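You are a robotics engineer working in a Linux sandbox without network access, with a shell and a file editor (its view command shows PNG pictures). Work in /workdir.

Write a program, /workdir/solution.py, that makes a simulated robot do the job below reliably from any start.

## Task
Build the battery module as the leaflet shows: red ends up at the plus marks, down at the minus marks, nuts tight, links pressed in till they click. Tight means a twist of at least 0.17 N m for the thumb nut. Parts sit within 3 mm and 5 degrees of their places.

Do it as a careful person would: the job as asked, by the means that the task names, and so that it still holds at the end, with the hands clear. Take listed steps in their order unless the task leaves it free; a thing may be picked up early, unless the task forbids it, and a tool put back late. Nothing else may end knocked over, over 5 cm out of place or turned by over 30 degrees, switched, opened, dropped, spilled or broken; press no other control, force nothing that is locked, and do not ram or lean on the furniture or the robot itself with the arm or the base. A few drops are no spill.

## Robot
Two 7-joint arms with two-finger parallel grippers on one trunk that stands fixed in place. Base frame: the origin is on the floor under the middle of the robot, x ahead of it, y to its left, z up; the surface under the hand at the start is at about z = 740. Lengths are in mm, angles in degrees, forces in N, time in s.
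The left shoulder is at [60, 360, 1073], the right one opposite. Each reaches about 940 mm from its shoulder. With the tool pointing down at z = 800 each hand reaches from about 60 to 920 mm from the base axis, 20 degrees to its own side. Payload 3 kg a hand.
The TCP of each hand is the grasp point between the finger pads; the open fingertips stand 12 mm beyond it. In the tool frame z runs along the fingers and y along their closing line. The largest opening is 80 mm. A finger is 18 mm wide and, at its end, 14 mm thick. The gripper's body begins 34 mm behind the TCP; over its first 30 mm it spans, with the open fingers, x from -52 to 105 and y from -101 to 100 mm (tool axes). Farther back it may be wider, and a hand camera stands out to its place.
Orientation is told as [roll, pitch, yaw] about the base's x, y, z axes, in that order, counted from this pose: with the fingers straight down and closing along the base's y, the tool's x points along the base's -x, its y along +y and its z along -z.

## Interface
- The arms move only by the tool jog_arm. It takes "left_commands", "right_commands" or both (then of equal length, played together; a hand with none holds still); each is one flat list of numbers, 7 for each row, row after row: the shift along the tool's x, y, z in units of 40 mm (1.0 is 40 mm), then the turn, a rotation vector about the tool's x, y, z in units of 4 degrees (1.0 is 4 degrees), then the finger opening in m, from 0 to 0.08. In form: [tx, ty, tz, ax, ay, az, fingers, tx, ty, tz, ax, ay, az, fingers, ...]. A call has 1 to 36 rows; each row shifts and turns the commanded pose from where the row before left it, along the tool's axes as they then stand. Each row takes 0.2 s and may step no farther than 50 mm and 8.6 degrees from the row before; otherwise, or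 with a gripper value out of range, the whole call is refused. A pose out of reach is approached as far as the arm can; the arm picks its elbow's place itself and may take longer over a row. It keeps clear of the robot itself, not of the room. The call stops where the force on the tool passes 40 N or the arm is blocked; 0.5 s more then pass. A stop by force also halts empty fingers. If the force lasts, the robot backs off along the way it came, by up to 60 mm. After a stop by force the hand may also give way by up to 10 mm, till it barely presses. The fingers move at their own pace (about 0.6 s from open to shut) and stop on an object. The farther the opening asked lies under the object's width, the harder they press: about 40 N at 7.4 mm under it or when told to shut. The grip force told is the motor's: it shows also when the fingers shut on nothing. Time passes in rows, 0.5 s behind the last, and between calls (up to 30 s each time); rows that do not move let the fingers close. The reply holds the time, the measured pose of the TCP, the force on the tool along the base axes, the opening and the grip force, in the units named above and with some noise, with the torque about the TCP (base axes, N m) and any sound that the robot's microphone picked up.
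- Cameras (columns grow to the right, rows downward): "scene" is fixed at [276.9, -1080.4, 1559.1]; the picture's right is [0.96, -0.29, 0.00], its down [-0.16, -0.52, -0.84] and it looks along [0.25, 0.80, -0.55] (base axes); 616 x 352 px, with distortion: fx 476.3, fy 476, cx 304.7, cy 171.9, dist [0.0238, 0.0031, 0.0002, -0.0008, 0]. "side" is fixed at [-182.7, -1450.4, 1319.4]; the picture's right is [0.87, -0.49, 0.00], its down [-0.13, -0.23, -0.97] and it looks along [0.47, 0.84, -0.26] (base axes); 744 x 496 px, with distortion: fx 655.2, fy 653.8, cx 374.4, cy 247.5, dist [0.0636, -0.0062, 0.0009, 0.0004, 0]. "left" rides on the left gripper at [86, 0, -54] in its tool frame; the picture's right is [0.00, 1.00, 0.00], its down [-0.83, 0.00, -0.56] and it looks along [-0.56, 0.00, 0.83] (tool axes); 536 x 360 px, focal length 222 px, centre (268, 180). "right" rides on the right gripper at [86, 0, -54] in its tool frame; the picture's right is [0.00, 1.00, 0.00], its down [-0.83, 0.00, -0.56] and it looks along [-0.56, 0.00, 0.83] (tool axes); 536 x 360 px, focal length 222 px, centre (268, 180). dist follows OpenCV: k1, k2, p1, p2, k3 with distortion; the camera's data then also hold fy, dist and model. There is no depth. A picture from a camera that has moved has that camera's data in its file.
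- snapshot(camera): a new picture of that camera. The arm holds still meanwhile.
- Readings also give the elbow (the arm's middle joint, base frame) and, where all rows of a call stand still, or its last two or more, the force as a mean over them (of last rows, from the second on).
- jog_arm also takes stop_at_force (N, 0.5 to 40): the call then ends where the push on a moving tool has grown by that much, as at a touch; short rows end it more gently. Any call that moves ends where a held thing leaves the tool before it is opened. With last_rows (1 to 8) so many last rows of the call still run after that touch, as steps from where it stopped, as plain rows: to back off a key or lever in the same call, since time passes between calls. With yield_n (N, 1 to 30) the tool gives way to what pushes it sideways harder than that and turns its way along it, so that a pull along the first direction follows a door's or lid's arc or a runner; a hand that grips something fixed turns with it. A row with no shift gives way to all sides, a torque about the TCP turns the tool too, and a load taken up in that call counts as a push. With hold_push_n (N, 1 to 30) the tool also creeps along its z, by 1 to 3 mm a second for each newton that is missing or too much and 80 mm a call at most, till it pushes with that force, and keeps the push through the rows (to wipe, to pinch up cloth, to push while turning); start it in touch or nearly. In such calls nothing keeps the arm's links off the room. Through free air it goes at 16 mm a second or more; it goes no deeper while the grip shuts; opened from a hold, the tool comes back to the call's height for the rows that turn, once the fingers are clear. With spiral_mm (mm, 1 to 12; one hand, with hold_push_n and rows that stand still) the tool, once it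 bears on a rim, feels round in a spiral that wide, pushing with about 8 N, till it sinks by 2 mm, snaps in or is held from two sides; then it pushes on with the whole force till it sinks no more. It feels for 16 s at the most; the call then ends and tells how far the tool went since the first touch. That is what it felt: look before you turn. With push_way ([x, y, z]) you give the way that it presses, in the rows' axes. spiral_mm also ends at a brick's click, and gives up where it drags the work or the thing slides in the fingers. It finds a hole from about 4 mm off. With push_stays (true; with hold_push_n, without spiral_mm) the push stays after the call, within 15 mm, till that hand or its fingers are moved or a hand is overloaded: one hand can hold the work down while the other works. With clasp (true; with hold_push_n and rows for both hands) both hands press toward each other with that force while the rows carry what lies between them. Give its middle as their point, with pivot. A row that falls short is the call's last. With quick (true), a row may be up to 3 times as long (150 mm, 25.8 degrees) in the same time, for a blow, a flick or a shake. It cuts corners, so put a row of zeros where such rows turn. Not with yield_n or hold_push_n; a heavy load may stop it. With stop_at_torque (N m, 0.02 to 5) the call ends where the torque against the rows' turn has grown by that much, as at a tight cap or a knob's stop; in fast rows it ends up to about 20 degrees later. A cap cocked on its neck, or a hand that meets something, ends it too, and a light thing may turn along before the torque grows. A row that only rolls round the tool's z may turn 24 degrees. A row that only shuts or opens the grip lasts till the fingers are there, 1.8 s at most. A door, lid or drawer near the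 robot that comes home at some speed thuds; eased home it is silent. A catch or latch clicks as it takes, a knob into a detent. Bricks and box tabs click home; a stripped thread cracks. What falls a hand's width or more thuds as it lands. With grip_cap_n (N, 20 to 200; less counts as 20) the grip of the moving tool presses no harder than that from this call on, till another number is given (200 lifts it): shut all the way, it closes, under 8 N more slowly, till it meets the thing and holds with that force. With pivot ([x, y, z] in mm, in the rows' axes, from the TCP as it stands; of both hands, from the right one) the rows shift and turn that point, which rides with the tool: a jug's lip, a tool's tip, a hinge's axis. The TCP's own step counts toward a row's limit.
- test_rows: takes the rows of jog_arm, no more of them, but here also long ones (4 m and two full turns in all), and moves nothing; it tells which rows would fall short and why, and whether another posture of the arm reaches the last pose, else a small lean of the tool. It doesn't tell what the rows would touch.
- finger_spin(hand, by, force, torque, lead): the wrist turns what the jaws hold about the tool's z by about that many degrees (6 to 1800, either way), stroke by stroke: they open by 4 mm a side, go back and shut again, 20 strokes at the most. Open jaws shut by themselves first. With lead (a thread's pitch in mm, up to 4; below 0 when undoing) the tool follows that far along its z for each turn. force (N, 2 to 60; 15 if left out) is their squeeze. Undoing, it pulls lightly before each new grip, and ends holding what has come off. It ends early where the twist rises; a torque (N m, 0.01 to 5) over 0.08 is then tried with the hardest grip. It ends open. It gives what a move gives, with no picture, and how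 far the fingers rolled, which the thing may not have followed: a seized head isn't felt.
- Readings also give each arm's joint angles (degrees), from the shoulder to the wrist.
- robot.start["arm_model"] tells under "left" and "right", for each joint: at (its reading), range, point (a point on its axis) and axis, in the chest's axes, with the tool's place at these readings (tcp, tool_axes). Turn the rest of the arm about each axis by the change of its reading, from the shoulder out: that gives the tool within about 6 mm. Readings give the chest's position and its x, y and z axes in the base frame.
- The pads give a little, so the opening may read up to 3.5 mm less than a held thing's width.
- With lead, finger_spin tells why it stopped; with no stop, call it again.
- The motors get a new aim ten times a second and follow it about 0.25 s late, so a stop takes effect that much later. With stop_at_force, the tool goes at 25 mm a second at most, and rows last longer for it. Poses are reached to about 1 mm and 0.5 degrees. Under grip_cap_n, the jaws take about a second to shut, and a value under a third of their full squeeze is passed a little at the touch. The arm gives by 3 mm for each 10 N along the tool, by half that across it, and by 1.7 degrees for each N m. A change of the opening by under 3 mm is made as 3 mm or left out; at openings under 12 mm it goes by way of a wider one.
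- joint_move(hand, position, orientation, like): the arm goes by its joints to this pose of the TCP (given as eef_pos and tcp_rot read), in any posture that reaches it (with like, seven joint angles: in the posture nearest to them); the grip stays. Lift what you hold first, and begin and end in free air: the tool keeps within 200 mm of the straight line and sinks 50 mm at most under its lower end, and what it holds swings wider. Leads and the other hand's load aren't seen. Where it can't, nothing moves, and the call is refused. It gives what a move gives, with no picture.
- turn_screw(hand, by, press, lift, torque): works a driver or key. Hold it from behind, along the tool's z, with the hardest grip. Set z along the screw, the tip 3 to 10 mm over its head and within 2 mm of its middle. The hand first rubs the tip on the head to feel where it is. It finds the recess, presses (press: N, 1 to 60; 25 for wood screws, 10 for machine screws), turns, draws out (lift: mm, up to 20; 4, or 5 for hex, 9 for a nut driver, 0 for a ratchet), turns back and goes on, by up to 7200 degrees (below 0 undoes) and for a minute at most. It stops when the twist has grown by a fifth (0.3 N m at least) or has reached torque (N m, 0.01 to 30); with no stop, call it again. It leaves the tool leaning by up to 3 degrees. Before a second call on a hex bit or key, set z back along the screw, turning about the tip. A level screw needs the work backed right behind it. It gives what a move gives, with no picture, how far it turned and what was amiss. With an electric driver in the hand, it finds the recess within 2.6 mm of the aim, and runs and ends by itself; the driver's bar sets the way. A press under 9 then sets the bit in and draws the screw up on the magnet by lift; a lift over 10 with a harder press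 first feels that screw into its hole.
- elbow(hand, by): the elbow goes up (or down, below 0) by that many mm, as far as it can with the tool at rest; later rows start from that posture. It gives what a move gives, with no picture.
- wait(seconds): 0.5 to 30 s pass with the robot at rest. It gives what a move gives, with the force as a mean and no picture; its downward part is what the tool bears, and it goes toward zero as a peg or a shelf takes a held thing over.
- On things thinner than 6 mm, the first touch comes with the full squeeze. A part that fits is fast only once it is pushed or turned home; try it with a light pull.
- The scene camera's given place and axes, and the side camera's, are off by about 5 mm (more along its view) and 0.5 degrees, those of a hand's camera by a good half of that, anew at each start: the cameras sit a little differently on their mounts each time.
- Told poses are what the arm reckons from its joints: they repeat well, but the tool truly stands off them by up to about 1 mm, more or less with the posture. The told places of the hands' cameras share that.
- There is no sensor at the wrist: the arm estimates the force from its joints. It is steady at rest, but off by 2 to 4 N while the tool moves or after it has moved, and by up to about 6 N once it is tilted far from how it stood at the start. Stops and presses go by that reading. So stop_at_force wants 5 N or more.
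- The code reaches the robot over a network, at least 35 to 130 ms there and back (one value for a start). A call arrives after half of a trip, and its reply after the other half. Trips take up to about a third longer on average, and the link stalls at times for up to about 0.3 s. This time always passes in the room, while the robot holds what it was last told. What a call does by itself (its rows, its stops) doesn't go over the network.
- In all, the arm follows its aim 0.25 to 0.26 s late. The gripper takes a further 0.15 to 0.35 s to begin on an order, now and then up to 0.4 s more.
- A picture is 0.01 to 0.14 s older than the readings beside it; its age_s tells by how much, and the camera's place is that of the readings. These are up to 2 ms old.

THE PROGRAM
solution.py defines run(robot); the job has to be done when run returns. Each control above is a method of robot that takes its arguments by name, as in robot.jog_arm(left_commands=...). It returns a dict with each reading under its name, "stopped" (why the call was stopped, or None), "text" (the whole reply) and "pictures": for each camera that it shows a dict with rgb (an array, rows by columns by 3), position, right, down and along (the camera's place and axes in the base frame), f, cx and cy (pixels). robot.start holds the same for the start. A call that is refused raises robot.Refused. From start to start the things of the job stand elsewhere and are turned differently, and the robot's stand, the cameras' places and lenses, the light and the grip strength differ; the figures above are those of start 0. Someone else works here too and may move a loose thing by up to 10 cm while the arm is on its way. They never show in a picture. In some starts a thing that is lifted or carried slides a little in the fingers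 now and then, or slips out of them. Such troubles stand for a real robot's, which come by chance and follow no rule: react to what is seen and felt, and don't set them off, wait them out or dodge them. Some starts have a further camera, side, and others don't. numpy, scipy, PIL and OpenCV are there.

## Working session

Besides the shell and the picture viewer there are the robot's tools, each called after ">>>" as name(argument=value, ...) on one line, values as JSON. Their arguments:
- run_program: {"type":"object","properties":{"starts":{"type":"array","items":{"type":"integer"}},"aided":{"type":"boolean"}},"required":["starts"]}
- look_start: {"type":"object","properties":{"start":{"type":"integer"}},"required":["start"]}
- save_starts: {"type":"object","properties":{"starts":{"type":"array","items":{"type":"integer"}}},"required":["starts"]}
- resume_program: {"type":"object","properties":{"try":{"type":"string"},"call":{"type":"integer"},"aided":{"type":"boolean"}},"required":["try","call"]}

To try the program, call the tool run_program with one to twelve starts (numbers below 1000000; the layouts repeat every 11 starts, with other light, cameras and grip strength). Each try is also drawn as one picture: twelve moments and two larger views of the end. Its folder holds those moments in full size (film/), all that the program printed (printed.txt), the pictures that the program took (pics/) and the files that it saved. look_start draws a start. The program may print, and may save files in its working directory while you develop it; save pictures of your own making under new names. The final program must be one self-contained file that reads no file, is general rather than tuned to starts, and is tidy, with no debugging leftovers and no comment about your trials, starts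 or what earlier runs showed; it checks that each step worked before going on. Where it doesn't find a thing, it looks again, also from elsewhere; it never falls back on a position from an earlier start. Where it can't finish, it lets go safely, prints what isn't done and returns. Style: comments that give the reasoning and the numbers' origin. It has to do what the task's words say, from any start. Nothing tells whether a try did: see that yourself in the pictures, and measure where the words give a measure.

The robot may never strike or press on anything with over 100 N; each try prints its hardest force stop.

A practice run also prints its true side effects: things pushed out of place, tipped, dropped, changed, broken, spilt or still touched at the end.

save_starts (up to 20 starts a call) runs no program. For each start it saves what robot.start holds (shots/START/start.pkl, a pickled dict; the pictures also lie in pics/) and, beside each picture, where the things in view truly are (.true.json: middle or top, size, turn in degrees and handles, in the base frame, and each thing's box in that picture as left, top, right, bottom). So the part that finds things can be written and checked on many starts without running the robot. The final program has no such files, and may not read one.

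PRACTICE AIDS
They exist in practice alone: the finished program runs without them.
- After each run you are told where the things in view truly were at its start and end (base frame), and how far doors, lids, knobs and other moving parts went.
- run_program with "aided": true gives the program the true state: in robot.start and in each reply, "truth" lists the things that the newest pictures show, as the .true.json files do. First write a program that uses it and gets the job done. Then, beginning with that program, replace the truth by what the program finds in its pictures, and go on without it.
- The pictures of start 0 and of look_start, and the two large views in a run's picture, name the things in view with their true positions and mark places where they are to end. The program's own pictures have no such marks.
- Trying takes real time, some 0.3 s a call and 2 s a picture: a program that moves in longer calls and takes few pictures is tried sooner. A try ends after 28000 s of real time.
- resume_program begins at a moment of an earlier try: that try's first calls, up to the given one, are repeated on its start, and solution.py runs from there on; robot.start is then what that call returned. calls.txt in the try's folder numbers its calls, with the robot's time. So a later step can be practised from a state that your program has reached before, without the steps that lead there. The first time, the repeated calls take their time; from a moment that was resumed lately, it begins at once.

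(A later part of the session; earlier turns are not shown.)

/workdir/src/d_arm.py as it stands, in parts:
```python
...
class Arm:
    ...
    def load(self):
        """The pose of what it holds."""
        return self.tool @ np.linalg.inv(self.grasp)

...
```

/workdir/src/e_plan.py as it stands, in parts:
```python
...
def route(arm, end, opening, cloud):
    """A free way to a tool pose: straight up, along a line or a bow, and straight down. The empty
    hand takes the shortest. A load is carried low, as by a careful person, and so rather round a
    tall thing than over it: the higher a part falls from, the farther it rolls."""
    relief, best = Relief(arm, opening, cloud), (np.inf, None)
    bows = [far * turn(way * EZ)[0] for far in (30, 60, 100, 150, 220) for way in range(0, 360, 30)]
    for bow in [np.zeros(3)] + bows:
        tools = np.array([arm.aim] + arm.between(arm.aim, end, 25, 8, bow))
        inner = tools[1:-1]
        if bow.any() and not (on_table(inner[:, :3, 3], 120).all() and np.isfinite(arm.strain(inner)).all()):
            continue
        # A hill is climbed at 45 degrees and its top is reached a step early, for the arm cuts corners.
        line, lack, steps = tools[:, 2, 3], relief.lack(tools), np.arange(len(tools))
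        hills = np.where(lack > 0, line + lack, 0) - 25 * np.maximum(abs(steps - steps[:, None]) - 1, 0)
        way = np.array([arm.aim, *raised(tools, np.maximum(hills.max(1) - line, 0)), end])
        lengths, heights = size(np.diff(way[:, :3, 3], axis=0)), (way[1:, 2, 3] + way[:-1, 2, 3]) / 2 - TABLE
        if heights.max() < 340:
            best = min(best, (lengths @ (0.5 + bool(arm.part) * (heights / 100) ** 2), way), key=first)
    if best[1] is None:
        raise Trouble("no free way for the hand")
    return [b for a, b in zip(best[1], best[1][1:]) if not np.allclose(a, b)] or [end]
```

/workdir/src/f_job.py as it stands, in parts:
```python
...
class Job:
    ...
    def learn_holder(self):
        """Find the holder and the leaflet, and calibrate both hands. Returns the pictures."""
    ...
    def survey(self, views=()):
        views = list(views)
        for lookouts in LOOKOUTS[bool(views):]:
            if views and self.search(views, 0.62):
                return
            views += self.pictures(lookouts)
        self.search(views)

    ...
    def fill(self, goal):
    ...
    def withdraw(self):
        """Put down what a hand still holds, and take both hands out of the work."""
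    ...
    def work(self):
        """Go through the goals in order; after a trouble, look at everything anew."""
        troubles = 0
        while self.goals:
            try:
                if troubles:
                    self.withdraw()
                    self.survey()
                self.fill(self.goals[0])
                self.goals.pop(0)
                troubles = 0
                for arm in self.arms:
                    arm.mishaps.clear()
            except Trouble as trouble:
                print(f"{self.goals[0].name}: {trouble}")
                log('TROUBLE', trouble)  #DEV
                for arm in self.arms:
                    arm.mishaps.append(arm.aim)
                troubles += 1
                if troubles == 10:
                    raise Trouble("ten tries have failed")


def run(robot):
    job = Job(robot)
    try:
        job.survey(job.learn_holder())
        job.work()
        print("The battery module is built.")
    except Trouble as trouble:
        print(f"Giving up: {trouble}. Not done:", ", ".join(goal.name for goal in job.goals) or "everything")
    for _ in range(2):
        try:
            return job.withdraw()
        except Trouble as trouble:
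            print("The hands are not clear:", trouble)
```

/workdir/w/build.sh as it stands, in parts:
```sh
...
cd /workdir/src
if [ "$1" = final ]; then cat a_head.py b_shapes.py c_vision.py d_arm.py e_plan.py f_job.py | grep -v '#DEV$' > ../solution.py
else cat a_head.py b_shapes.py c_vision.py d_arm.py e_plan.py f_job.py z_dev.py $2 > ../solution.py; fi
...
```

>>> run_program(starts=[44,45,46,48,49,50,51,52,53,54,58], aided=true)

```text
start 44: the program ran to its end; ended at 3 s after 3 calls; force stops 0; side effects: none; picture: runs/024_start44/film.png
truly, at the start (base frame, mm): lithium cell middle [820.0, 248.0, 775.0], turned 160.0 degrees; lithium cell middle [818.0, 129.0, 775.0], turned 54.0 degrees; lithium cell middle [640.0, 93.0, 780.0], turned -90.0 degrees; lithium cell middle [750.0, 177.0, 780.0], turned -90.0 degrees; lithium cell middle [789.0, 35.0, 775.0], turned -61.0 degrees; lithium cell middle [750.0, 93.0, 780.0], turned -90.0 degrees; top frame middle [534.0, -29.0, 747.0], turned 40.0 degrees; thumb nut middle [575.0, -384.0, 748.0], turned -82.0 degrees; thumb nut middle [813.0, -242.0, 748.0], turned -20.0 degrees; cell link middle [652.0, -283.0, 748.0], turned -161.0 degrees; cell link middle [723.0, -274.0, 748.0], turned -18.0 degrees; cell link middle [821.0, -191.0, 748.0], turned 180.0 degrees
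truly, at the end (base frame, mm): lithium cell middle [820.0, 248.0, 775.0], turned 160.0 degrees; lithium cell middle [818.0, 129.0, 775.0], turned 54.0 degrees; lithium cell middle [640.0, 93.0, 780.0], turned -90.0 degrees; lithium cell middle [750.0, 177.0, 780.0], turned -90.0 degrees; lithium cell middle [789.0, 35.0, 775.0], turned -61.0 degrees; lithium cell middle [750.0, 93.0, 780.0], turned -90.0 degrees; top frame middle [534.0, -29.0, 747.0], turned 40.0 degrees; thumb nut middle [575.0, -384.0, 748.0], turned -82.0 degrees; thumb nut middle [813.0, -242.0, 748.0], turned -20.0 degrees; cell link middle [652.0, -283.0, 748.0], turned -161.0 degrees; cell link middle [723.0, -274.0, 748.0], turned -18.0 degrees; cell link middle [821.0, -191.0, 748.0], turned 180.0 degrees
Giving up: no free way for the hand. Not done: everything
The hands are not clear: no free way for the hand
The hands are not clear: no free way for the hand

start 45: the program ran to its end; ended at 3 s after 3 calls; force stops 0; side effects: none; picture: runs/024_start45/film.png
truly, at the start (base frame, mm): lithium cell middle [444.0, 225.0, 775.0], turned 97.0 degrees; lithium cell middle [586.0, 53.0, 775.0], turned 142.0 degrees; lithium cell middle [590.0, 243.0, 780.0], turned -90.0 degrees; lithium cell middle [700.0, 327.0, 780.0], turned -90.0 degrees; lithium cell middle [560.0, 399.0, 775.0], turned 75.0 degrees; lithium cell middle [700.0, 243.0, 780.0], turned -90.0 degrees; top frame middle [472.0, 162.0, 747.0], turned -7.0 degrees; thumb nut middle [555.0, -235.0, 748.0], turned 19.0 degrees; thumb nut middle [486.0, -241.0, 748.0], turned -80.0 degrees; cell link middle [488.0, 56.0, 748.0], turned 12.0 degrees; cell link middle [552.0, -82.0, 748.0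], turned -110.0 degrees; cell link middle [664.0, -170.0, 751.0], turned -62.0 degrees; leaflet middle [874.0, -62.0, 873.0], turned -96.0 degrees
truly, at the end (base frame, mm): lithium cell middle [444.0, 225.0, 775.0], turned 97.0 degrees; lithium cell middle [586.0, 53.0, 775.0], turned 142.0 degrees; lithium cell middle [590.0, 243.0, 780.0], turned -90.0 degrees; lithium cell middle [700.0, 327.0, 780.0], turned -90.0 degrees; lithium cell middle [560.0, 399.0, 775.0], turned 75.0 degrees; lithium cell middle [700.0, 243.0, 780.0], turned -90.0 degrees; top frame middle [472.0, 162.0, 747.0], turned -7.0 degrees; thumb nut middle [555.0, -235.0, 748.0], turned 19.0 degrees; thumb nut middle [486.0, -241.0, 748.0], turned -80.0 degrees; cell link middle [488.0, 56.0, 748.0], turned 12.0 degrees; cell link middle [552.0, -82.0, 748.0], turned -110.0 degrees; cell link middle [664.0, -170.0, 751.0], turned -62.0 degrees; leaflet middle [874.0, -62.0, 873.0], turned -96.0 degrees
Giving up: no free way for the hand. Not done: everything
The hands are not clear: no free way for the hand
The hands are not clear: no free way for the hand

start 46: the program ran to its end; ended at 1930 s after 1065 calls; force stops 0; side effects: none; picture: runs/024_start46/film.png
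truly, at the start (base frame, mm): lithium cell middle [579.0, 183.0, 775.0], turned -20.0 degrees; lithium cell middle [647.0, 139.0, 775.0], turned -34.0 degrees; lithium cell middle [640.0, 243.0, 780.0], turned -90.0 degrees; lithium cell middle [750.0, 327.0, 780.0], turned -90.0 degrees; lithium cell middle [695.0, 213.0, 775.0], turned -22.0 degrees; lithium cell middle [750.0, 243.0, 780.0], turned -90.0 degrees; top frame middle [476.0, 92.0, 747.0], turned -168.0 degrees; thumb nut middle [752.0, -302.0, 748.0], turned 124.0 degrees; thumb nut middle [720.0, -195.0, 748.0], turned -142.0 degrees; cell link middle [628.0, 13.0, 748.0], turned -98.0 degrees; cell link middle [649.0, -118.0, 748.0], turned 46.0 degrees; cell link middle [729.0, -127.0, 748.0], turned 108.0 degrees; leaflet middle [956.0, -22.0, 873.0], turned -79.0 degrees
truly, at the end (base frame, mm): 
cell 1: the cell slipped out of the fingers
cell 5: the cell was let go for the test
cell 5: the cell was let go for the test
cell 6: the cell slipped out of the fingers
top frame: the top frame was let go for the test
top frame: the top frame was let go for the test
top frame: the top frame slipped out of the fingers
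left thumb nut: the thumb nut was let go for the test
link 5-6: the link was let go for the test
The battery module is built.

start 48: the program ran to its end; ended at 3 s after 3 calls; force stops 0; side effects: none; picture: runs/024_start48/film.png
truly, at the start (base frame, mm): lithium cell middle [761.0, 28.0, 775.0], turned 56.0 degrees; lithium cell middle [524.0, 124.0, 775.0], turned 104.0 degrees; lithium cell middle [590.0, 193.0, 780.0], turned -90.0 degrees; lithium cell middle [700.0, 277.0, 780.0], turned -90.0 degrees; lithium cell middle [761.0, 137.0, 775.0], turned -43.0 degrees; lithium cell middle [700.0, 193.0, 780.0], turned -90.0 degrees; top frame middle [500.0, -53.0, 747.0], turned -128.0 degrees; thumb nut middle [715.0, -323.0, 748.0], turned -179.0 degrees; thumb nut middle [767.0, -218.0, 748.0], turned 53.0 degrees; cell link middle [471.0, -191.0, 748.0], turned -103.0 degrees; cell link middle [625.0, -209.0, 751.0], turned -110.0 degrees; cell link middle [712.0, -162.0, 748.0], turned 97.0 degrees
truly, at the end (base frame, mm): lithium cell middle [761.0, 28.0, 775.0], turned 56.0 degrees; lithium cell middle [524.0, 124.0, 775.0], turned 104.0 degrees; lithium cell middle [590.0, 193.0, 780.0], turned -90.0 degrees; lithium cell middle [700.0, 277.0, 780.0], turned -90.0 degrees; lithium cell middle [761.0, 137.0, 775.0], turned -43.0 degrees; lithium cell middle [700.0, 193.0, 780.0], turned -90.0 degrees; top frame middle [500.0, -53.0, 747.0], turned -128.0 degrees; thumb nut middle [715.0, -323.0, 748.0], turned -179.0 degrees; thumb nut middle [767.0, -218.0, 748.0], turned 53.0 degrees; cell link middle [471.0, -191.0, 748.0], turned -103.0 degrees; cell link middle [625.0, -209.0, 751.0], turned -110.0 degrees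; cell link middle [712.0, -162.0, 748.0], turned 97.0 degrees
Giving up: no free way for the hand. Not done: everything
The hands are not clear: no free way for the hand
The hands are not clear: no free way for the hand

start 49: the program ran to its end; ended at 1775 s after 941 calls; force stops 0; side effects: none; picture: runs/024_start49/film.png
truly, at the start (base frame, mm): lithium cell middle [638.0, 202.0, 775.0], turned -38.0 degrees; lithium cell middle [760.0, 213.0, 775.0], turned 88.0 degrees; lithium cell middle [690.0, 243.0, 780.0], turned -90.0 degrees; lithium cell middle [800.0, 327.0, 780.0], turned -90.0 degrees; lithium cell middle [857.0, 149.0, 775.0], turned 112.0 degrees; lithium cell middle [800.0, 243.0, 780.0], turned -90.0 degrees; top frame middle [607.0, 11.0, 747.0], turned -47.0 degrees; thumb nut middle [731.0, -284.0, 748.0], turned 115.0 degrees; thumb nut middle [855.0, -208.0, 748.0], turned 53.0 degrees; cell link middle [572.0, -147.0, 748.0], turned 159.0 degrees; cell link middle [767.0, -117.0, 748.0], turned -167.0 degrees; cell link middle [859.0, -1.0, 748.0], turned 73.0 degrees
truly, at the end (base frame, mm): lithium cell middle [770.0, 63.0, 789.0], turned 53.0 degrees; lithium cell middle [770.0, 11.0, 789.0], turned -14.0 degrees; lithium cell middle [770.0, 37.0, 789.0], turned 56.0 degrees; lithium cell middle [770.0, -15.0, 789.0], turned 124.0 degrees; lithium cell middle [770.0, 115.0, 789.0], turned 172.0 degrees; lithium cell middle [770.0, 89.0, 789.0], turned -135.0 degrees; top frame middle [770.0, 50.0, 823.0], turned -90.0 degrees; thumb nut middle [770.0, -48.0, 839.0], turned 172.0 degrees; thumb nut middle [770.0, 148.0, 839.0], turned -167.0 degrees; cell link middle [770.0, 50.0, 836.0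], turned 90.0 degrees; cell link middle [770.0, 102.0, 836.0], turned 90.0 degrees; cell link middle [770.0, -2.0, 836.0], turned -90.0 degrees
cell 3: the cell was let go for the test
cell 4: the cell was let go for the test
top frame: the top frame was let go for the test
top frame: the top frame was let go for the test
top frame: the fingers missed the top frame
right thumb nut: the thumb nut was let go for the test
link 3-4: the link was let go for the test
The battery module is built.

start 50: the program ran to its end; ended at 3 s after 3 calls; force stops 0; side effects: none; picture: runs/024_start50/film.png
truly, at the start (base frame, mm): lithium cell middle [496.0, -121.0, 775.0], turned -82.0 degrees; lithium cell middle [801.0, 97.0, 775.0], turned 43.0 degrees; lithium cell middle [590.0, 93.0, 780.0], turned -90.0 degrees; lithium cell middle [700.0, 177.0, 780.0], turned -90.0 degrees; lithium cell middle [553.0, 42.0, 775.0], turned -167.0 degrees; lithium cell middle [700.0, 93.0, 780.0], turned -90.0 degrees; top frame middle [756.0, -192.0, 747.0], turned 94.0 degrees; thumb nut middle [447.0, -261.0, 748.0], turned 93.0 degrees; thumb nut middle [589.0, -376.0, 748.0], turned -87.0 degrees; cell link middle [469.0, -196.0, 748.0], turned 159.0 degrees; cell link middle [667.0, -321.0, 748.0], turned 166.0 degrees; cell link middle [610.0, -255.0, 748.0], turned -62.0 degrees
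truly, at the end (base frame, mm): lithium cell middle [496.0, -121.0, 775.0], turned -82.0 degrees; lithium cell middle [801.0, 97.0, 775.0], turned 43.0 degrees; lithium cell middle [590.0, 93.0, 780.0], turned -90.0 degrees; lithium cell middle [700.0, 177.0, 780.0], turned -90.0 degrees; lithium cell middle [553.0, 42.0, 775.0], turned -167.0 degrees; lithium cell middle [700.0, 93.0, 780.0], turned -90.0 degrees; top frame middle [756.0, -192.0, 747.0], turned 94.0 degrees; thumb nut middle [447.0, -261.0, 748.0], turned 93.0 degrees; thumb nut middle [589.0, -376.0, 748.0], turned -87.0 degrees; cell link middle [469.0, -196.0, 748.0], turned 159.0 degrees; cell link middle [667.0, -321.0, 748.0], turned 166.0 degrees; cell link middle [610.0, -255.0, 748.0], turned -62.0 degrees
Giving up: no free way for the hand. Not done: everything
The hands are not clear: no free way for the hand
The hands are not clear: no free way for the hand

start 51: the program ran to its end; ended at 3 s after 3 calls; force stops 0; side effects: none; picture: runs/024_start51/film.png
truly, at the start (base frame, mm): lithium cell middle [769.0, 44.0, 775.0], turned -156.0 degrees; lithium cell middle [488.0, 55.0, 775.0], turned -154.0 degrees; lithium cell middle [590.0, 93.0, 780.0], turned -90.0 degrees; lithium cell middle [700.0, 177.0, 780.0], turned -90.0 degrees; lithium cell middle [750.0, -65.0, 775.0], turned 117.0 degrees; lithium cell middle [700.0, 93.0, 780.0], turned -90.0 degrees; top frame middle [463.0, -93.0, 747.0], turned -83.0 degrees; thumb nut middle [599.0, -379.0, 748.0], turned 17.0 degrees; thumb nut middle [781.0, -369.0, 748.0], turned 98.0 degrees; cell link middle [482.0, -313.0, 748.0], turned -176.0 degrees; cell link middle [580.0, -218.0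, 748.0], turned 25.0 degrees; cell link middle [759.0, -119.0, 748.0], turned -153.0 degrees
truly, at the end (base frame, mm): lithium cell middle [769.0, 44.0, 775.0], turned -156.0 degrees; lithium cell middle [488.0, 55.0, 775.0], turned -154.0 degrees; lithium cell middle [590.0, 93.0, 780.0], turned -90.0 degrees; lithium cell middle [700.0, 177.0, 780.0], turned -90.0 degrees; lithium cell middle [750.0, -65.0, 775.0], turned 117.0 degrees; lithium cell middle [700.0, 93.0, 780.0], turned -90.0 degrees; top frame middle [463.0, -93.0, 747.0], turned -83.0 degrees; thumb nut middle [599.0, -379.0, 748.0], turned 17.0 degrees; thumb nut middle [781.0, -369.0, 748.0], turned 98.0 degrees; cell link middle [482.0, -313.0, 748.0], turned -176.0 degrees; cell link middle [580.0, -218.0, 748.0], turned 25.0 degrees; cell link middle [759.0, -119.0, 748.0], turned -153.0 degrees
Giving up: no free way for the hand. Not done: everything
The hands are not clear: no free way for the hand
The hands are not clear: no free way for the hand

start 52: the program ran to its end; ended at 3 s after 3 calls; force stops 0; side effects: none; picture: runs/024_start52/film.png
truly, at the start (base frame, mm): lithium cell middle [865.0, 114.0, 775.0], turned -84.0 degrees; lithium cell middle [603.0, 282.0, 775.0], turned -114.0 degrees; lithium cell middle [690.0, 193.0, 780.0], turned -90.0 degrees; lithium cell middle [800.0, 277.0, 780.0], turned -90.0 degrees; lithium cell middle [949.0, 277.0, 775.0], turned 59.0 degrees; lithium cell middle [800.0, 193.0, 780.0], turned -90.0 degrees; top frame middle [599.0, 80.0, 747.0], turned 110.0 degrees; thumb nut middle [758.0, -338.0, 748.0], turned 41.0 degrees; thumb nut middle [633.0, -325.0, 748.0], turned -78.0 degrees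; cell link middle [649.0, -93.0, 748.0], turned 74.0 degrees; cell link middle [705.0, -186.0, 748.0], turned -100.0 degrees; cell link middle [869.0, -163.0, 748.0], turned -49.0 degrees
truly, at the end (base frame, mm): lithium cell middle [865.0, 114.0, 775.0], turned -84.0 degrees; lithium cell middle [603.0, 282.0, 775.0], turned -114.0 degrees; lithium cell middle [690.0, 193.0, 780.0], turned -90.0 degrees; lithium cell middle [800.0, 277.0, 780.0], turned -90.0 degrees; lithium cell middle [949.0, 277.0, 775.0], turned 59.0 degrees; lithium cell middle [800.0, 193.0, 780.0], turned -90.0 degrees; top frame middle [599.0, 80.0, 747.0], turned 110.0 degrees; thumb nut middle [758.0, -338.0, 748.0], turned 41.0 degrees; thumb nut middle [633.0, -325.0, 748.0], turned -78.0 degrees; cell link middle [649.0, -93.0, 748.0], turned 74.0 degrees; cell link middle [705.0, -186.0, 748.0], turned -100.0 degrees; cell link middle [869.0, -163.0, 748.0], turned -49.0 degrees
Giving up: no free way for the hand. Not done: everything
The hands are not clear: no free way for the hand
The hands are not clear: no free way for the hand

start 53: the program ran to its end; ended at 3 s after 3 calls; force stops 0; side effects: none; picture: runs/024_start53/film.png
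truly, at the start (base frame, mm): lithium cell middle [753.0, -6.0, 775.0], turned -2.0 degrees; lithium cell middle [584.0, 76.0, 775.0], turned 101.0 degrees; lithium cell middle [590.0, 193.0, 780.0], turned -90.0 degrees; lithium cell middle [700.0, 277.0, 780.0], turned -90.0 degrees; lithium cell middle [415.0, 209.0, 775.0], turned -47.0 degrees; lithium cell middle [700.0, 193.0, 780.0], turned -90.0 degrees; top frame middle [486.0, -20.0, 747.0], turned 104.0 degrees; thumb nut middle [447.0, -174.0, 748.0], turned -41.0 degrees; thumb nut middle [757.0, -337.0, 748.0], turned -152.0 degrees; cell link middle [595.0, -257.0, 748.0], turned 54.0 degrees; cell link middle [632.0, -175.0, 748.0], turned -153.0 degrees; cell link middle [754.0, -146.0, 748.0], turned 156.0 degrees
truly, at the end (base frame, mm): lithium cell middle [753.0, -6.0, 775.0], turned -2.0 degrees; lithium cell middle [584.0, 76.0, 775.0], turned 101.0 degrees; lithium cell middle [590.0, 193.0, 780.0], turned -90.0 degrees; lithium cell middle [700.0, 277.0, 780.0], turned -90.0 degrees; lithium cell middle [415.0, 209.0, 775.0], turned -47.0 degrees; lithium cell middle [700.0, 193.0, 780.0], turned -90.0 degrees; top frame middle [486.0, -20.0, 747.0], turned 104.0 degrees; thumb nut middle [447.0, -174.0, 748.0], turned -41.0 degrees; thumb nut middle [757.0, -337.0, 748.0], turned -152.0 degrees; cell link middle [595.0, -257.0, 748.0], turned 54.0 degrees; cell link middle [632.0, -175.0, 748.0], turned -153.0 degrees; cell link middle [754.0, -146.0, 748.0], turned 156.0 degrees
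Giving up: no free way for the hand. Not done: everything
The hands are not clear: no free way for the hand
The hands are not clear: no free way for the hand

start 54: the program ran to its end; ended at 1466 s after 766 calls; force stops 0; side effects: none; picture: runs/024_start54/film.png
truly, at the start (base frame, mm): lithium cell middle [859.0, 187.0, 775.0], turned 21.0 degrees; lithium cell middle [583.0, 335.0, 775.0], turned 177.0 degrees; lithium cell middle [690.0, 243.0, 780.0], turned -90.0 degrees; lithium cell middle [800.0, 327.0, 780.0], turned -90.0 degrees; lithium cell middle [746.0, 254.0, 775.0], turned -78.0 degrees; lithium cell middle [800.0, 243.0, 780.0], turned -90.0 degrees; top frame middle [509.0, 87.0, 747.0], turned -41.0 degrees; thumb nut middle [625.0, -251.0, 748.0], turned -166.0 degrees; thumb nut middle [770.0, -172.0, 748.0], turned -131.0 degrees; cell link middle [540.0, -75.0, 748.0], turned -10.0 degrees; cell link middle [678.0, -164.0, 748.0], turned 158.0 degrees; cell link middle [709.0, -101.0, 748.0], turned -21.0 degrees
truly, at the end (base frame, mm): 
cell 3: the cell was let go for the test
cell 3: the cell was let go for the test
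top frame: the top frame was let go for the test
link 3-4: the link was let go for the test
The battery module is built.

start 58: the program ran to its end; ended at 3 s after 3 calls; force stops 0; side effects: none; picture: runs/024_start58/film.png
truly, at the start (base frame, mm): lithium cell middle [668.0, 102.0, 775.0], turned 161.0 degrees; lithium cell middle [778.0, 340.0, 775.0], turned 9.0 degrees; lithium cell middle [690.0, 193.0, 780.0], turned -90.0 degrees; lithium cell middle [800.0, 277.0, 780.0], turned -90.0 degrees; lithium cell middle [901.0, 382.0, 775.0], turned 152.0 degrees; lithium cell middle [800.0, 193.0, 780.0], turned -90.0 degrees; top frame middle [557.0, 83.0, 747.0], turned 77.0 degrees; thumb nut middle [574.0, -154.0, 748.0], turned 107.0 degrees; thumb nut middle [757.0, -268.0, 748.0], turned 12.0 degrees; cell link middle [673.0, -134.0, 748.0], turned 39.0 degrees; cell link middle [669.0, -58.0, 748.0], turned -179.0 degrees; cell link middle [754.0, -161.0, 748.0], turned -153.0 degrees
truly, at the end (base frame, mm): lithium cell middle [668.0, 102.0, 775.0], turned 161.0 degrees; lithium cell middle [778.0, 340.0, 775.0], turned 9.0 degrees; lithium cell middle [690.0, 193.0, 780.0], turned -90.0 degrees; lithium cell middle [800.0, 277.0, 780.0], turned -90.0 degrees; lithium cell middle [901.0, 382.0, 775.0], turned 152.0 degrees; lithium cell middle [800.0, 193.0, 780.0], turned -90.0 degrees; top frame middle [557.0, 83.0, 747.0], turned 77.0 degrees; thumb nut middle [574.0, -154.0, 748.0], turned 107.0 degrees; thumb nut middle [757.0, -268.0, 748.0], turned 12.0 degrees; cell link middle [673.0, -134.0, 748.0], turned 39.0 degrees; cell link middle [669.0, -58.0, 748.0], turned -179.0 degrees; cell link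 middle [754.0, -161.0, 748.0], turned -153.0 degrees
Giving up: no free way for the hand. Not done: everything
The hands are not clear: no free way for the hand
The hands are not clear: no free way for the hand
```

```bash
cd /workdir; grep -h " go " runs/024_start44/log.txt | head -3; head -5 runs/024_start44/log.txt | cut -c1-200; python3 - <<'E'
import pickle,glob
for f in sorted(glob.glob('shots/*/start.pkl'))[:30]:
    s=pickle.load(open(f,'rb')); print(f.split('/')[1],s['left_eef_pos'],s['right_eef_pos'],s['left_tcp_rot'],end=' | ')
E
for s in 46 49 54; do echo == $s; grep -E "DROPPED|TROUBLE|MISS|wall" runs/024_start$s/log.txt | cut -c1-200; done; grep -c ok w/rnd[AB].out; grep -v " ok " w/rnd[AB].out
```

```text
   0.9     TEXT elbow left hand out of reach, approached as far as the arm can: row 1
   0.9     elbow left [7.9, -18.6, 7.3, 135.2, 2.6, 63.4, 13.7] [35.8, 353.1, 1399.0] [ 0.1 -0.2  0.   0.   0.   0. ]
   1.8     TEXT elbow left hand out of reach, approached as far as the arm can: row 1
   1.8     elbow left [7.9, -18.6, 7.3, 135.2, 2.7, 63.4, 13.7] [35.8, 353.1, 1399.0] [ 0.1 -0.2  0.   0.   0.   0. ]
   2.7     TEXT elbow left hand out of reach, approached as far as the arm can: row 1
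0 [478.2, 215.7, 1064.3] [493.5, -226.6, 1064.4] [0.0, 0.0, 0.0] | 1 [494.5, 365.5, 1130.5] [655.2, -130.6, 1068.1] [0.0, -0.1, 0.0] | 10 [551.1, 340.7, 1039.1] [623.6, -198.8, 1083.1] [-0.1, 0.0, -0.1] | 11 [644.4, 215.5, 1078.8] [525.5, -193.3, 1038.0] [0.0, 0.0, 0.0] | 12 [492.4, 419.8, 1114.5] [409.1, -35.9, 1095.6] [0.0, 0.0, 0.0] | 13 [550.2, 411.6, 1103.5] [404.8, -65.1, 1071.0] [0.0, 0.0, 0.0] | 14 [491.5, 278.1, 1054.3] [652.9, -183.8, 1126.3] [0.0, 0.0, 0.0] | 15 [544.6, 227.2, 1040.3] [649.3, -249.2, 1030.9] [0.0, 0.0, 0.0] | 16 [545.2, 251.9, 1042.8] [540.4, -187.9, 1025.7] [0.0, 0.0, 0.1] | 17 [631.5, 117.2, 1129.3] [594.6, -293.4, 1079.5] [0.0, 0.0, 0.1] | 18 [477.2, 204.7, 1102.4] [570.0, -264.9, 1089.8] [0.0, -0.1, 0.0] | 19 [494.4, 217.9, 1105.3] [518.0, -187.6, 1118.2] [0.0, 0.1, 0.1] | 2 [512.5, 371.2, 1062.5] [667.5, -131.8, 1047.3] [0.0, -0.1, 0.1] | 3 [644.2, 269.6, 1084.7] [633.0, -147.4, 1051.6] [0.3, 0.0, -0.1] | 4 [572.2, 290.2, 1129.3] [623.9, -229.8, 1118.3] [0.0, 0.0, 0.1] | 5 [567.9, 391.0, 1060.3] [530.5, -113.2, 1108.6] [0.0, 0.1, 0.0] | 6 [579.2, 193.1, 1084.0] [524.1, -248.4, 1110.5] [0.0, 0.0, 0.0] | 7 [513.4, 152.1, 1041.2] [575.5, -371.2, 1103.3] [0.0, 0.0, 0.0] | 8 [472.9, 266.5, 1115.9] [497.9, -148.1, 1029.2] [0.0, 0.0, 0.0] | 9 [641.0, 234.8, 1032.2] [588.2, -238.4, 1095.9] [0.1, 0.0, -0.2] | == 46
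  60.8     MISS right joints allow a turn about the tool's z of: [90.0, -260.0] [18.6, 45.7, 15.0, 79.1, -12.9, 56.6, 36.7]
 138.2 TROUBLE the cell slipped out of the fingers
 302.4     MISS left joints allow a turn about the tool's z of: [250.0, -140.0] [12.2, 39.7, 14.7, 99.0, -5.8, 66.3, 13.4]
 304.0     MISS left joints allow a turn about the tool's z of: [250.0, -140.0] [12.2, 39.7, 14.7, 98.9, -5.8, 66.4, 13.4]
 397.1     MISS left joints allow a turn about the tool's z of: [170.0, -210.0] [8.1, 48.4, 16.6, 85.4, -22.9, 51.7, -55.5]
 434.9 DROPPED cell [535. -19. 831.] left joints allow a turn about the tool's z of: [220.0, -180.0]
 434.9 TROUBLE the cell was let go for the test
 442.3     MISS left joints allow a turn about the tool's z of: [250.0, -180.0] [5.5, -36.8, -16.8, 155.6, -11.2, 60.3, -2.7]
 443.8     MISS left joints allow a turn about the tool's z of: [250.0, -180.0] [5.5, -36.7, -16.7, 155.6, -11.3, 60.3, -2.6]
 502.9 DROPPED cell [656.   3. 849.] right joints allow a turn about the tool's z of: [150.0, -230.0]
 502.9 TROUBLE the cell was let go for the test
 660.8     MISS left joints allow a turn about the tool's z of: [170.0, -200.0] [15.2, 52.3, 14.3, 78.2, -14.4, 51.4, -56.9]
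 677.7 TROUBLE the cell slipped out of the fingers
 809.1     MISS left joints allow a turn about the tool's z of: [160.0, -200.0] [18.8, 55.7, 14.0, 72.8, -8.4, 49.8, -58.6]
 824.0 DROPPED top frame [529.  91. 792.] left joints allow a turn about the tool's z of: [130.0, -270.0]
 824.0 TROUBLE the top frame was let go for the test
 891.4 DROPPED top frame [509.  78. 780.] left joints allow a turn about the tool's z of: [290.0, -120.0]
 891.4 TROUBLE the top frame was let go for the test
 970.9 TROUBLE the top frame slipped out of the fingers
1068.9     MISS right joints allow a turn about the tool's z of: [130.0, -250.0] [8.0, 43.8, 6.8, 95.3, -6.9, 40.8, 18.3]
1070.4     MISS right joints allow a turn about the tool's z of: [130.0, -250.0] [7.9, 43.8, 6.8, 95.3, -6.9, 40.7, 18.2]
1284.2 DROPPED thumb nut [ 675. -194.  784.] right joints allow a turn about the tool's z of: [200.0, -190.0]
1284.2 TROUBLE the thumb nut was let go for the test
1292.6     MISS right joints allow a turn about the tool's z of: [180.0, -250.0] [4.9, -35.9, -15.6, 154.5, -10.2, 61.1, -3.0]
1584.7     MISS left joints allow a turn about the tool's z of: [250.0, -180.0] [-6.1, -35.7, -5.3, 155.6, -3.3, 60.0, -8.5]
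1586.2     MISS left joints allow a turn about the tool's z of: [250.0, -180.0] [-6.1, -35.6, -5.2, 155.5, -3.3, 60.1, -8.4]
1760.6     MISS left joints allow a turn about the tool's z of: [250.0, -180.0] [-9.2, -35.8, -2.4, 156.0, -1.5, 59.5, -10.1]
1806.5 DROPPED link [664.  -6. 866.] right joints allow a turn about the tool's z of: [190.0, -180.0]
1806.5 TROUBLE the link was let go for the test
1930.4 wall 2646 cpu 235
== 49
  68.5     MISS right joints allow a turn about the tool's z of: [90.0, -250.0] [20.4, 56.6, 13.1, 58.9, -12.2, 65.6, 32.7]
  70.1     MISS right joints allow a turn about the tool's z of: [90.0, -250.0] [20.4, 56.6, 13.1, 59.0, -12.2, 65.4, 32.7]
 149.5     MISS left joints allow a turn about the tool's z of: [140.0, -230.0] [22.4, 54.1, 0.5, 74.4, -27.4, 52.0, -80.1]
 168.9     MISS left joints allow a turn about the tool's z of: [50.0, -320.0] [4.6, 73.8, 20.4, 54.6, -39.2, 20.3, -158.6]
 170.4     MISS left joints allow a turn about the tool's z of: [50.0, -320.0] [4.6, 73.8, 20.4, 54.6, -39.2, 20.3, -158.6]
 208.4 DROPPED cell [636.  58. 833.] left joints allow a turn about the tool's z of: [210.0, -180.0]
 208.4 TROUBLE the cell was let go for the test
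 348.1     MISS left joints allow a turn about the tool's z of: [220.0, -150.0] [30.7, 54.3, -11.3, 72.5, 12.7, 48.8, -13.4]
 393.6     MISS left joints allow a turn about the tool's z of: [210.0, -160.0] [30.9, 54.6, -6.5, 74.3, 16.5, 38.3, -29.8]
 395.2     MISS left joints allow a turn about the tool's z of: [210.0, -160.0] [30.8, 54.6, -6.5, 74.2, 16.5, 38.3, -29.8]
 419.6     MISS left joints allow a turn about the tool's z of: [150.0, -210.0] [21.7, 56.0, -2.0, 69.8, 5.5, 53.1, -72.9]
 432.8 DROPPED cell [769.  37. 904.] left joints allow a turn about the tool's z of: [150.0, -200.0] | heard: thud
 432.8 TROUBLE the cell was let go for the test
 443.4     MISS left joints allow a turn about the tool's z of: [250.0, -180.0] [6.3, -37.0, -17.4, 155.8, -11.8, 60.1, -1.7]
 445.0     MISS left joints allow a turn about the tool's z of: [250.0, -180.0] [6.4, -36.8, -17.3, 155.6, -11.8, 60.1, -1.7]
 566.1     MISS left joints allow a turn about the tool's z of: [320.0, -30.0] [30.0, 62.8, -9.6, 57.6, 9.9, 60.4, 95.7]
 613.7     MISS left joints allow a turn about the tool's z of: [150.0, -190.0] [14.8, 67.4, 21.6, 50.6, -13.3, 60.9, -61.4]
 615.3     MISS left joints allow a turn about the tool's z of: [150.0, -190.0] [14.8, 67.4, 21.6, 50.6, -13.3, 61.0, -61.4]
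 629.1 DROPPED top frame [748.  72. 877.] left joints allow a turn about the tool's z of: [160.0, -200.0] | heard: thud
 629.1 TROUBLE the top frame was let go for the test
 638.9     MISS left joints allow a turn about the tool's z of: [250.0, -180.0] [3.8, -36.4, -14.9, 155.7, -10.1, 59.8, -2.9]
 640.4     MISS left joints allow a turn about the tool's z of: [250.0, -180.0] [3.9, -36.3, -14.8, 155.6, -10.1, 59.9, -3.0]
 701.7 DROPPED top frame [770. -50. 933.] right joints allow a turn about the tool's z of: [200.0, -150.0]
 701.7 TROUBLE the top frame was let go for the test
 803.7 TROUBLE the fingers missed the top frame
 900.1 DROPPED thumb nut [ 738. -196.  788.] right joints allow a turn about the tool's z of: [240.0, -140.0]
 900.1 TROUBLE the thumb nut was let go for the test
 909.2     MISS right joints allow a turn about the tool's z of: [180.0, -250.0] [-9.3, -35.5, -1.8, 155.4, -1.4, 60.2, -9.7]
 910.8     MISS right joints allow a turn about the tool's z of: [180.0, -250.0] [-9.2, -35.3, -1.7, 155.2, -1.5, 60.3, -9.7]
1557.3 DROPPED link [741.  43. 884.] left joints allow a turn about the tool's z of: [160.0, -200.0]
1557.3 TROUBLE the link was let go for the test
1775.0 wall 2400 cpu 167
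== 54
  60.2     MISS right joints allow a turn about the tool's z of: [90.0, -250.0] [20.4, 56.5, 12.9, 59.3, -12.0, 65.1, 33.0]
  61.8     MISS right joints allow a turn about the tool's z of: [90.0, -250.0] [20.3, 56.4, 13.0, 59.4, -12.0, 65.0, 33.0]
  79.4     MISS right joints allow a turn about the tool's z of: [180.0, -250.0] [-9.8, -35.4, -1.6, 155.1, -1.2, 60.2, -10.4]
 139.3     MISS left joints allow a turn about the tool's z of: [140.0, -220.0] [26.5, 54.2, -4.4, 74.9, -26.8, 51.3, -78.8]
 152.0 DROPPED cell [709.  86. 851.] left joints allow a turn about the tool's z of: [160.0, -210.0]
 152.0 TROUBLE the cell was let go for the test
 319.4 DROPPED cell [638. 122. 832.] left joints allow a turn about the tool's z of: [190.0, -210.0]
 319.4 TROUBLE the cell was let go for the test
 471.0     MISS left joints allow a turn about the tool's z of: [220.0, -150.0] [30.1, 55.6, -10.6, 70.4, 13.3, 49.9, -14.8]
 472.6     MISS left joints allow a turn about the tool's z of: [220.0, -150.0] [30.1, 55.6, -10.6, 70.3, 13.3, 49.9, -14.8]
 501.1     MISS left joints allow a turn about the tool's z of: [210.0, -160.0] [30.6, 56.4, -6.7, 73.8, 17.0, 36.5, -30.0]
 528.0     MISS left joints allow a turn about the tool's z of: [150.0, -210.0] [21.8, 56.4, -2.2, 69.1, 5.9, 53.8, -72.9]
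 582.6     MISS left joints allow a turn about the tool's z of: [150.0, -190.0] [23.8, 66.3, 4.7, 51.9, 4.3, 57.8, -66.5]
 597.0 DROPPED top frame [733.  40. 877.] left joints allow a turn about the tool's z of: [170.0, -190.0] | heard: thud
 597.0 TROUBLE the top frame was let go for the test
1152.0     MISS right joints allow a turn about the tool's z of: [220.0, -180.0] [5.2, 42.9, 16.4, 104.4, 41.0, 20.3, -90.8]
1153.6     MISS right joints allow a turn about the tool's z of: [220.0, -180.0] [5.2, 42.9, 16.3, 104.3, 40.9, 20.3, -90.7]
1286.3 DROPPED link [623.  50. 808.] left joints allow a turn about the tool's z of: [250.0, -140.0]
1286.3 TROUBLE the link was let go for the test
1295.0     MISS left joints allow a turn about the tool's z of: [250.0, -180.0] [-4.7, -35.9, -6.5, 155.9, -4.4, 59.9, -7.4]
1296.6     MISS left joints allow a turn about the tool's z of: [250.0, -180.0] [-4.7, -35.9, -6.5, 155.9, -4.4, 59.9, -7.4]
1453.9     MISS right joints allow a turn about the tool's z of: [190.0, -150.0] [24.7, 62.7, 2.8, 50.8, 0.2, 65.6, -64.3]
1455.4     MISS right joints allow a turn about the tool's z of: [190.0, -150.0] [24.7, 62.6, 2.8, 50.8, 0.2, 65.7, -64.3]
1462.8     MISS right joints allow a turn about the tool's z of: [180.0, -250.0] [3.0, -37.0, -14.3, 156.2, -9.6, 59.8, -3.5]
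1464.4     MISS right joints allow a turn about the tool's z of: [180.0, -250.0] [3.1, -36.8, -14.2, 156.0, -9.6, 59.9, -3.5]
1465.5 wall 1958 cpu 102
w/rndA.out:59
w/rndB.out:49
w/rndA.out:2 FAIL link 5-6 no link can be taken [] [770. -50.] [[78.0, -65.0]] 72s
w/rndB.out:91 FAIL cell 6 no cell can be taken [] [770. -50.] [[159.0, 137.0]] 7s
```

```bash
cd /workdir; for d in runs/022_start2[2-6] runs/024_start{46,49,54}; do echo $d $(grep -c MISS $d/log.txt) $(grep -c " go " $d/log.txt); done; grep -A1 MISS runs/024_start54/log.txt | grep " go " | cut -c1-170; echo; grep -A1 MISS runs/022_start22/log.txt | grep " go " | cut -c1-170
```

```text
runs/022_start22 10 309
runs/022_start23 7 264
runs/022_start24 9 375
runs/022_start25 16 395
runs/022_start26 11 274
runs/024_start46 14 639
runs/024_start49 18 586
runs/024_start54 17 489
  60.2     go r [748.7   4.1 887.1] [ 0. -0. -0.] miss [ 1.5 -1.7  2.1 -0.  -0.3 -0.4] w 80.0 F [ 1. -0. -1.] j [-12, 65, 33]   
  61.8     go r [748.7   3.9 887.4] [ 0. -0. -0.] miss [ 1.5 -1.9  2.4  0.1 -0.3 -0.4] w 80.0 F [ 0. -0. -0.] j [-12, 65, 33]   
  79.4     go r [ 399.7 -429.4 1052.5] [-0.  0. -0.] miss [-0.3  0.6  2.5 -0.2  0.  -0.1] w 80.0 F [-1.  0. -2.] j [-1, 60, -10]   
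 139.3     go l [770.1 114.4 818.4] [   0.   24. -120.] miss [ 0.2 -0.2  2.7  0.  -0.2  0. ] w 29.2 F [ 0. -1.  2.] j [-27, 51, -79]   
 471.0     go l [771.6  57.7 832.8] [ -1.  -6. -31.] miss [-1.  -3.7 -4.2 -0.5  0.1 -0.4] w 29.6 F [-1. -0.  1.] j [13, 50, -15]   
 472.6     go l [771.5  57.6 832.6] [ -1.  -5. -31.] miss [-1.1 -3.8 -4.4 -0.5  0.2 -0.4] w 29.6 F [-1. -0.  1.] j [13, 50, -15]   
 501.1     go l [770.7  11.3 818.4] [  0. -15. -45.] miss [ 0.4  0.3  2.8 -0.  -0.  -0.1] w 29.6 F [-2. -0.  3.] j [17, 36, -30]   
 528.0     go l [770.6  89.6 818.3] [ -0.  -3. -90.] miss [ 0.5  0.6  3.  -0.   0.1 -0. ] w 29.6 F [-2. -1.  2.] j [6, 54, -73]   
 582.6     go l [770.5 -14.  818.1] [  0.  -9. -90.] miss [ 0.2  0.1  3.2 -0.1 -0.1  0.1] w 29.6 F [-2. -0.  2.] j [4, 58, -66]   
1152.0     go r [ 702.5 -112.   804.2] [  0. -30.  69.] miss [-1.3  2.2  2.1  0.4  0.1  0.3] w 55.8 F [ 1. -2.  1.] j [41, 20, -91]   
1153.6     go r [ 702.9 -111.9  804.3] [  0. -30.  69.] miss [-0.9  2.3  2.2  0.4  0.1  0.2] w 55.8 F [ 0. -1.  0.] j [41, 20, -91]   
1295.0     go l [ 397.3  428.9 1049.2] [ 0. -0.  0.] miss [-2.7 -1.1 -0.8  0.  -0.1  0.4] w 28.5 F [-2. -2.  1.] j [-4, 60, -7]   
1296.6     go l [ 397.3  428.6 1049.3] [0. 0. 0.] miss [-2.7 -1.4 -0.7  0.   0.   0.4] w 28.5 F [-2. -2.  1.] j [-4, 60, -7]   
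1453.9     go r [770.3  -2.6 862.9] [ 0. -3. 90.] miss [-0.1 -1.5 -3.7 -0.3  0.6  0. ] w 23.4 F [ 1. -2. -1.] j [0, 66, -64]   
1455.4     go r [770.4  -2.4 863.5] [ 0. -3. 90.] miss [ 0.  -1.3 -3.1 -0.3  0.6  0. ] w 23.4 F [ 1. -2. -1.] j [0, 66, -64]   
1462.8     go r [ 397.  -429.1 1048.3] [ 0. -0. -0.] miss [-3.   0.9 -1.7  0.2 -0.5 -0.2] w 23.4 F [-1.  1. -2.] j [-10, 60, -4]   
1464.4     go r [ 397.4 -428.7 1048.3] [ 0. -0. -0.] miss [-2.6  1.3 -1.7  0.1 -0.4 -0.1] w 23.4 F [-1.  1. -2.] j [-10, 60, -4]   

 111.5     go r [ 807.7 -192.4  817.6] [   0.    9. -180.] miss [-0.9 -1.9 -2.4 -0.5  0.2 -0.1] w 79.9 F [ 1. -2.  1.] j [-19, 43, -157]   
 113.1     go r [ 807.5 -192.8  817.2] [  0.   9. 180.] miss [-1.1 -2.3 -2.8 -0.4  0.2 -0.3] w 79.9 F [ 1. -2.  1.] j [-19, 42, -156]   
 184.4     go r [719.5 -34.6 834.4] [  0. -21. 105.] miss [-1.2  0.2 -3.6 -0.1 -0.   0. ] w 29.2 F [-1.  0. -1.] j [7, 47, -90]   
 186.1     go r [719.6 -34.4 834.6] [  0. -21. 105.] miss [-1.1  0.4 -3.4 -0.1 -0.1  0.1] w 29.2 F [-1.  0. -1.] j [7, 47, -90]   
 264.8     go l [ 724.4 -129.2  832.9] [ -0. -28. -60.] miss [ 4.5  5.7 -5.3  0.7 -0.8 -0. ] w 29.6 F [-1.  0. -1.] j [23, 26, -43]   
 266.4     go l [ 724.5 -129.2  833. ] [ -0. -28. -60.] miss [ 4.6  5.7 -5.2  0.7 -0.8 -0. ] w 29.6 F [-1.  0.  0.] j [23, 26, -43]   
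 328.2     go r [ 719.8 -112.1  835.4] [-0.  0. 90.] miss [-0.9  0.4 -2.4  0.1  0.   0. ] w 29.6 F [ 1. -0. -1.] j [-17, 48, -60]   
 329.9     go r [ 719.8 -112.1  835.3] [-0.  0. 90.] miss [-0.9  0.4 -2.5  0.   0.   0. ] w 29.6 F [ 1. -0. -1.] j [-17, 48, -60]   
 934.4     go r [ 720.  -100.   863.1] [-0.  0. 90.] miss [-0.3 -1.4 -2.6  0.   0.  -0. ] w 23.3 F [ 1. -2. -1.] j [-15, 51, -60]   
 936.1     go r [ 720.  -100.   863.2] [-0.  0. 90.] miss [-0.3 -1.4 -2.5  0.   0.  -0. ] w 23.3 F [ 1. -2. -1.] j [-15, 50, -60]   
```

```bash
cd /workdir; python3 - <<'E'
import sys; sys.path.insert(0,'w'); from sub import sub
sub('e_plan.py','''        if heights.max() < 340:
''','''        if hills.max() < 1080:
''')
sub('f_job.py','''        """Go through the goals in order; after a trouble, look at everything anew."""
        troubles = 0
        while self.goals:
            try:
                if troubles:
                    self.withdraw()
                    self.survey()
                self.fill(self.goals[0])
''','''        """Go through the goals in order; after a trouble, look at everything anew."""
        troubles = 0
        while self.goals or not self.built:
            try:
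                if troubles:
                    self.withdraw()
                if troubles or not self.goals:
                    self.survey(() if self.goals else self.learn_holder())
                self.fill(self.goals[0])
''')
sub('f_job.py','''                print(f"{self.goals[0].name}: {trouble}")
''','''                print(f"{self.goals[0].name if self.goals else 'first look'}: {trouble}")
''')
sub('f_job.py','''        job.survey(job.learn_holder())
        job.work()''','''        job.work()''')
E
w/build.sh dev ../w/tail_drop.py
```

```text
1842 ../solution.py
```

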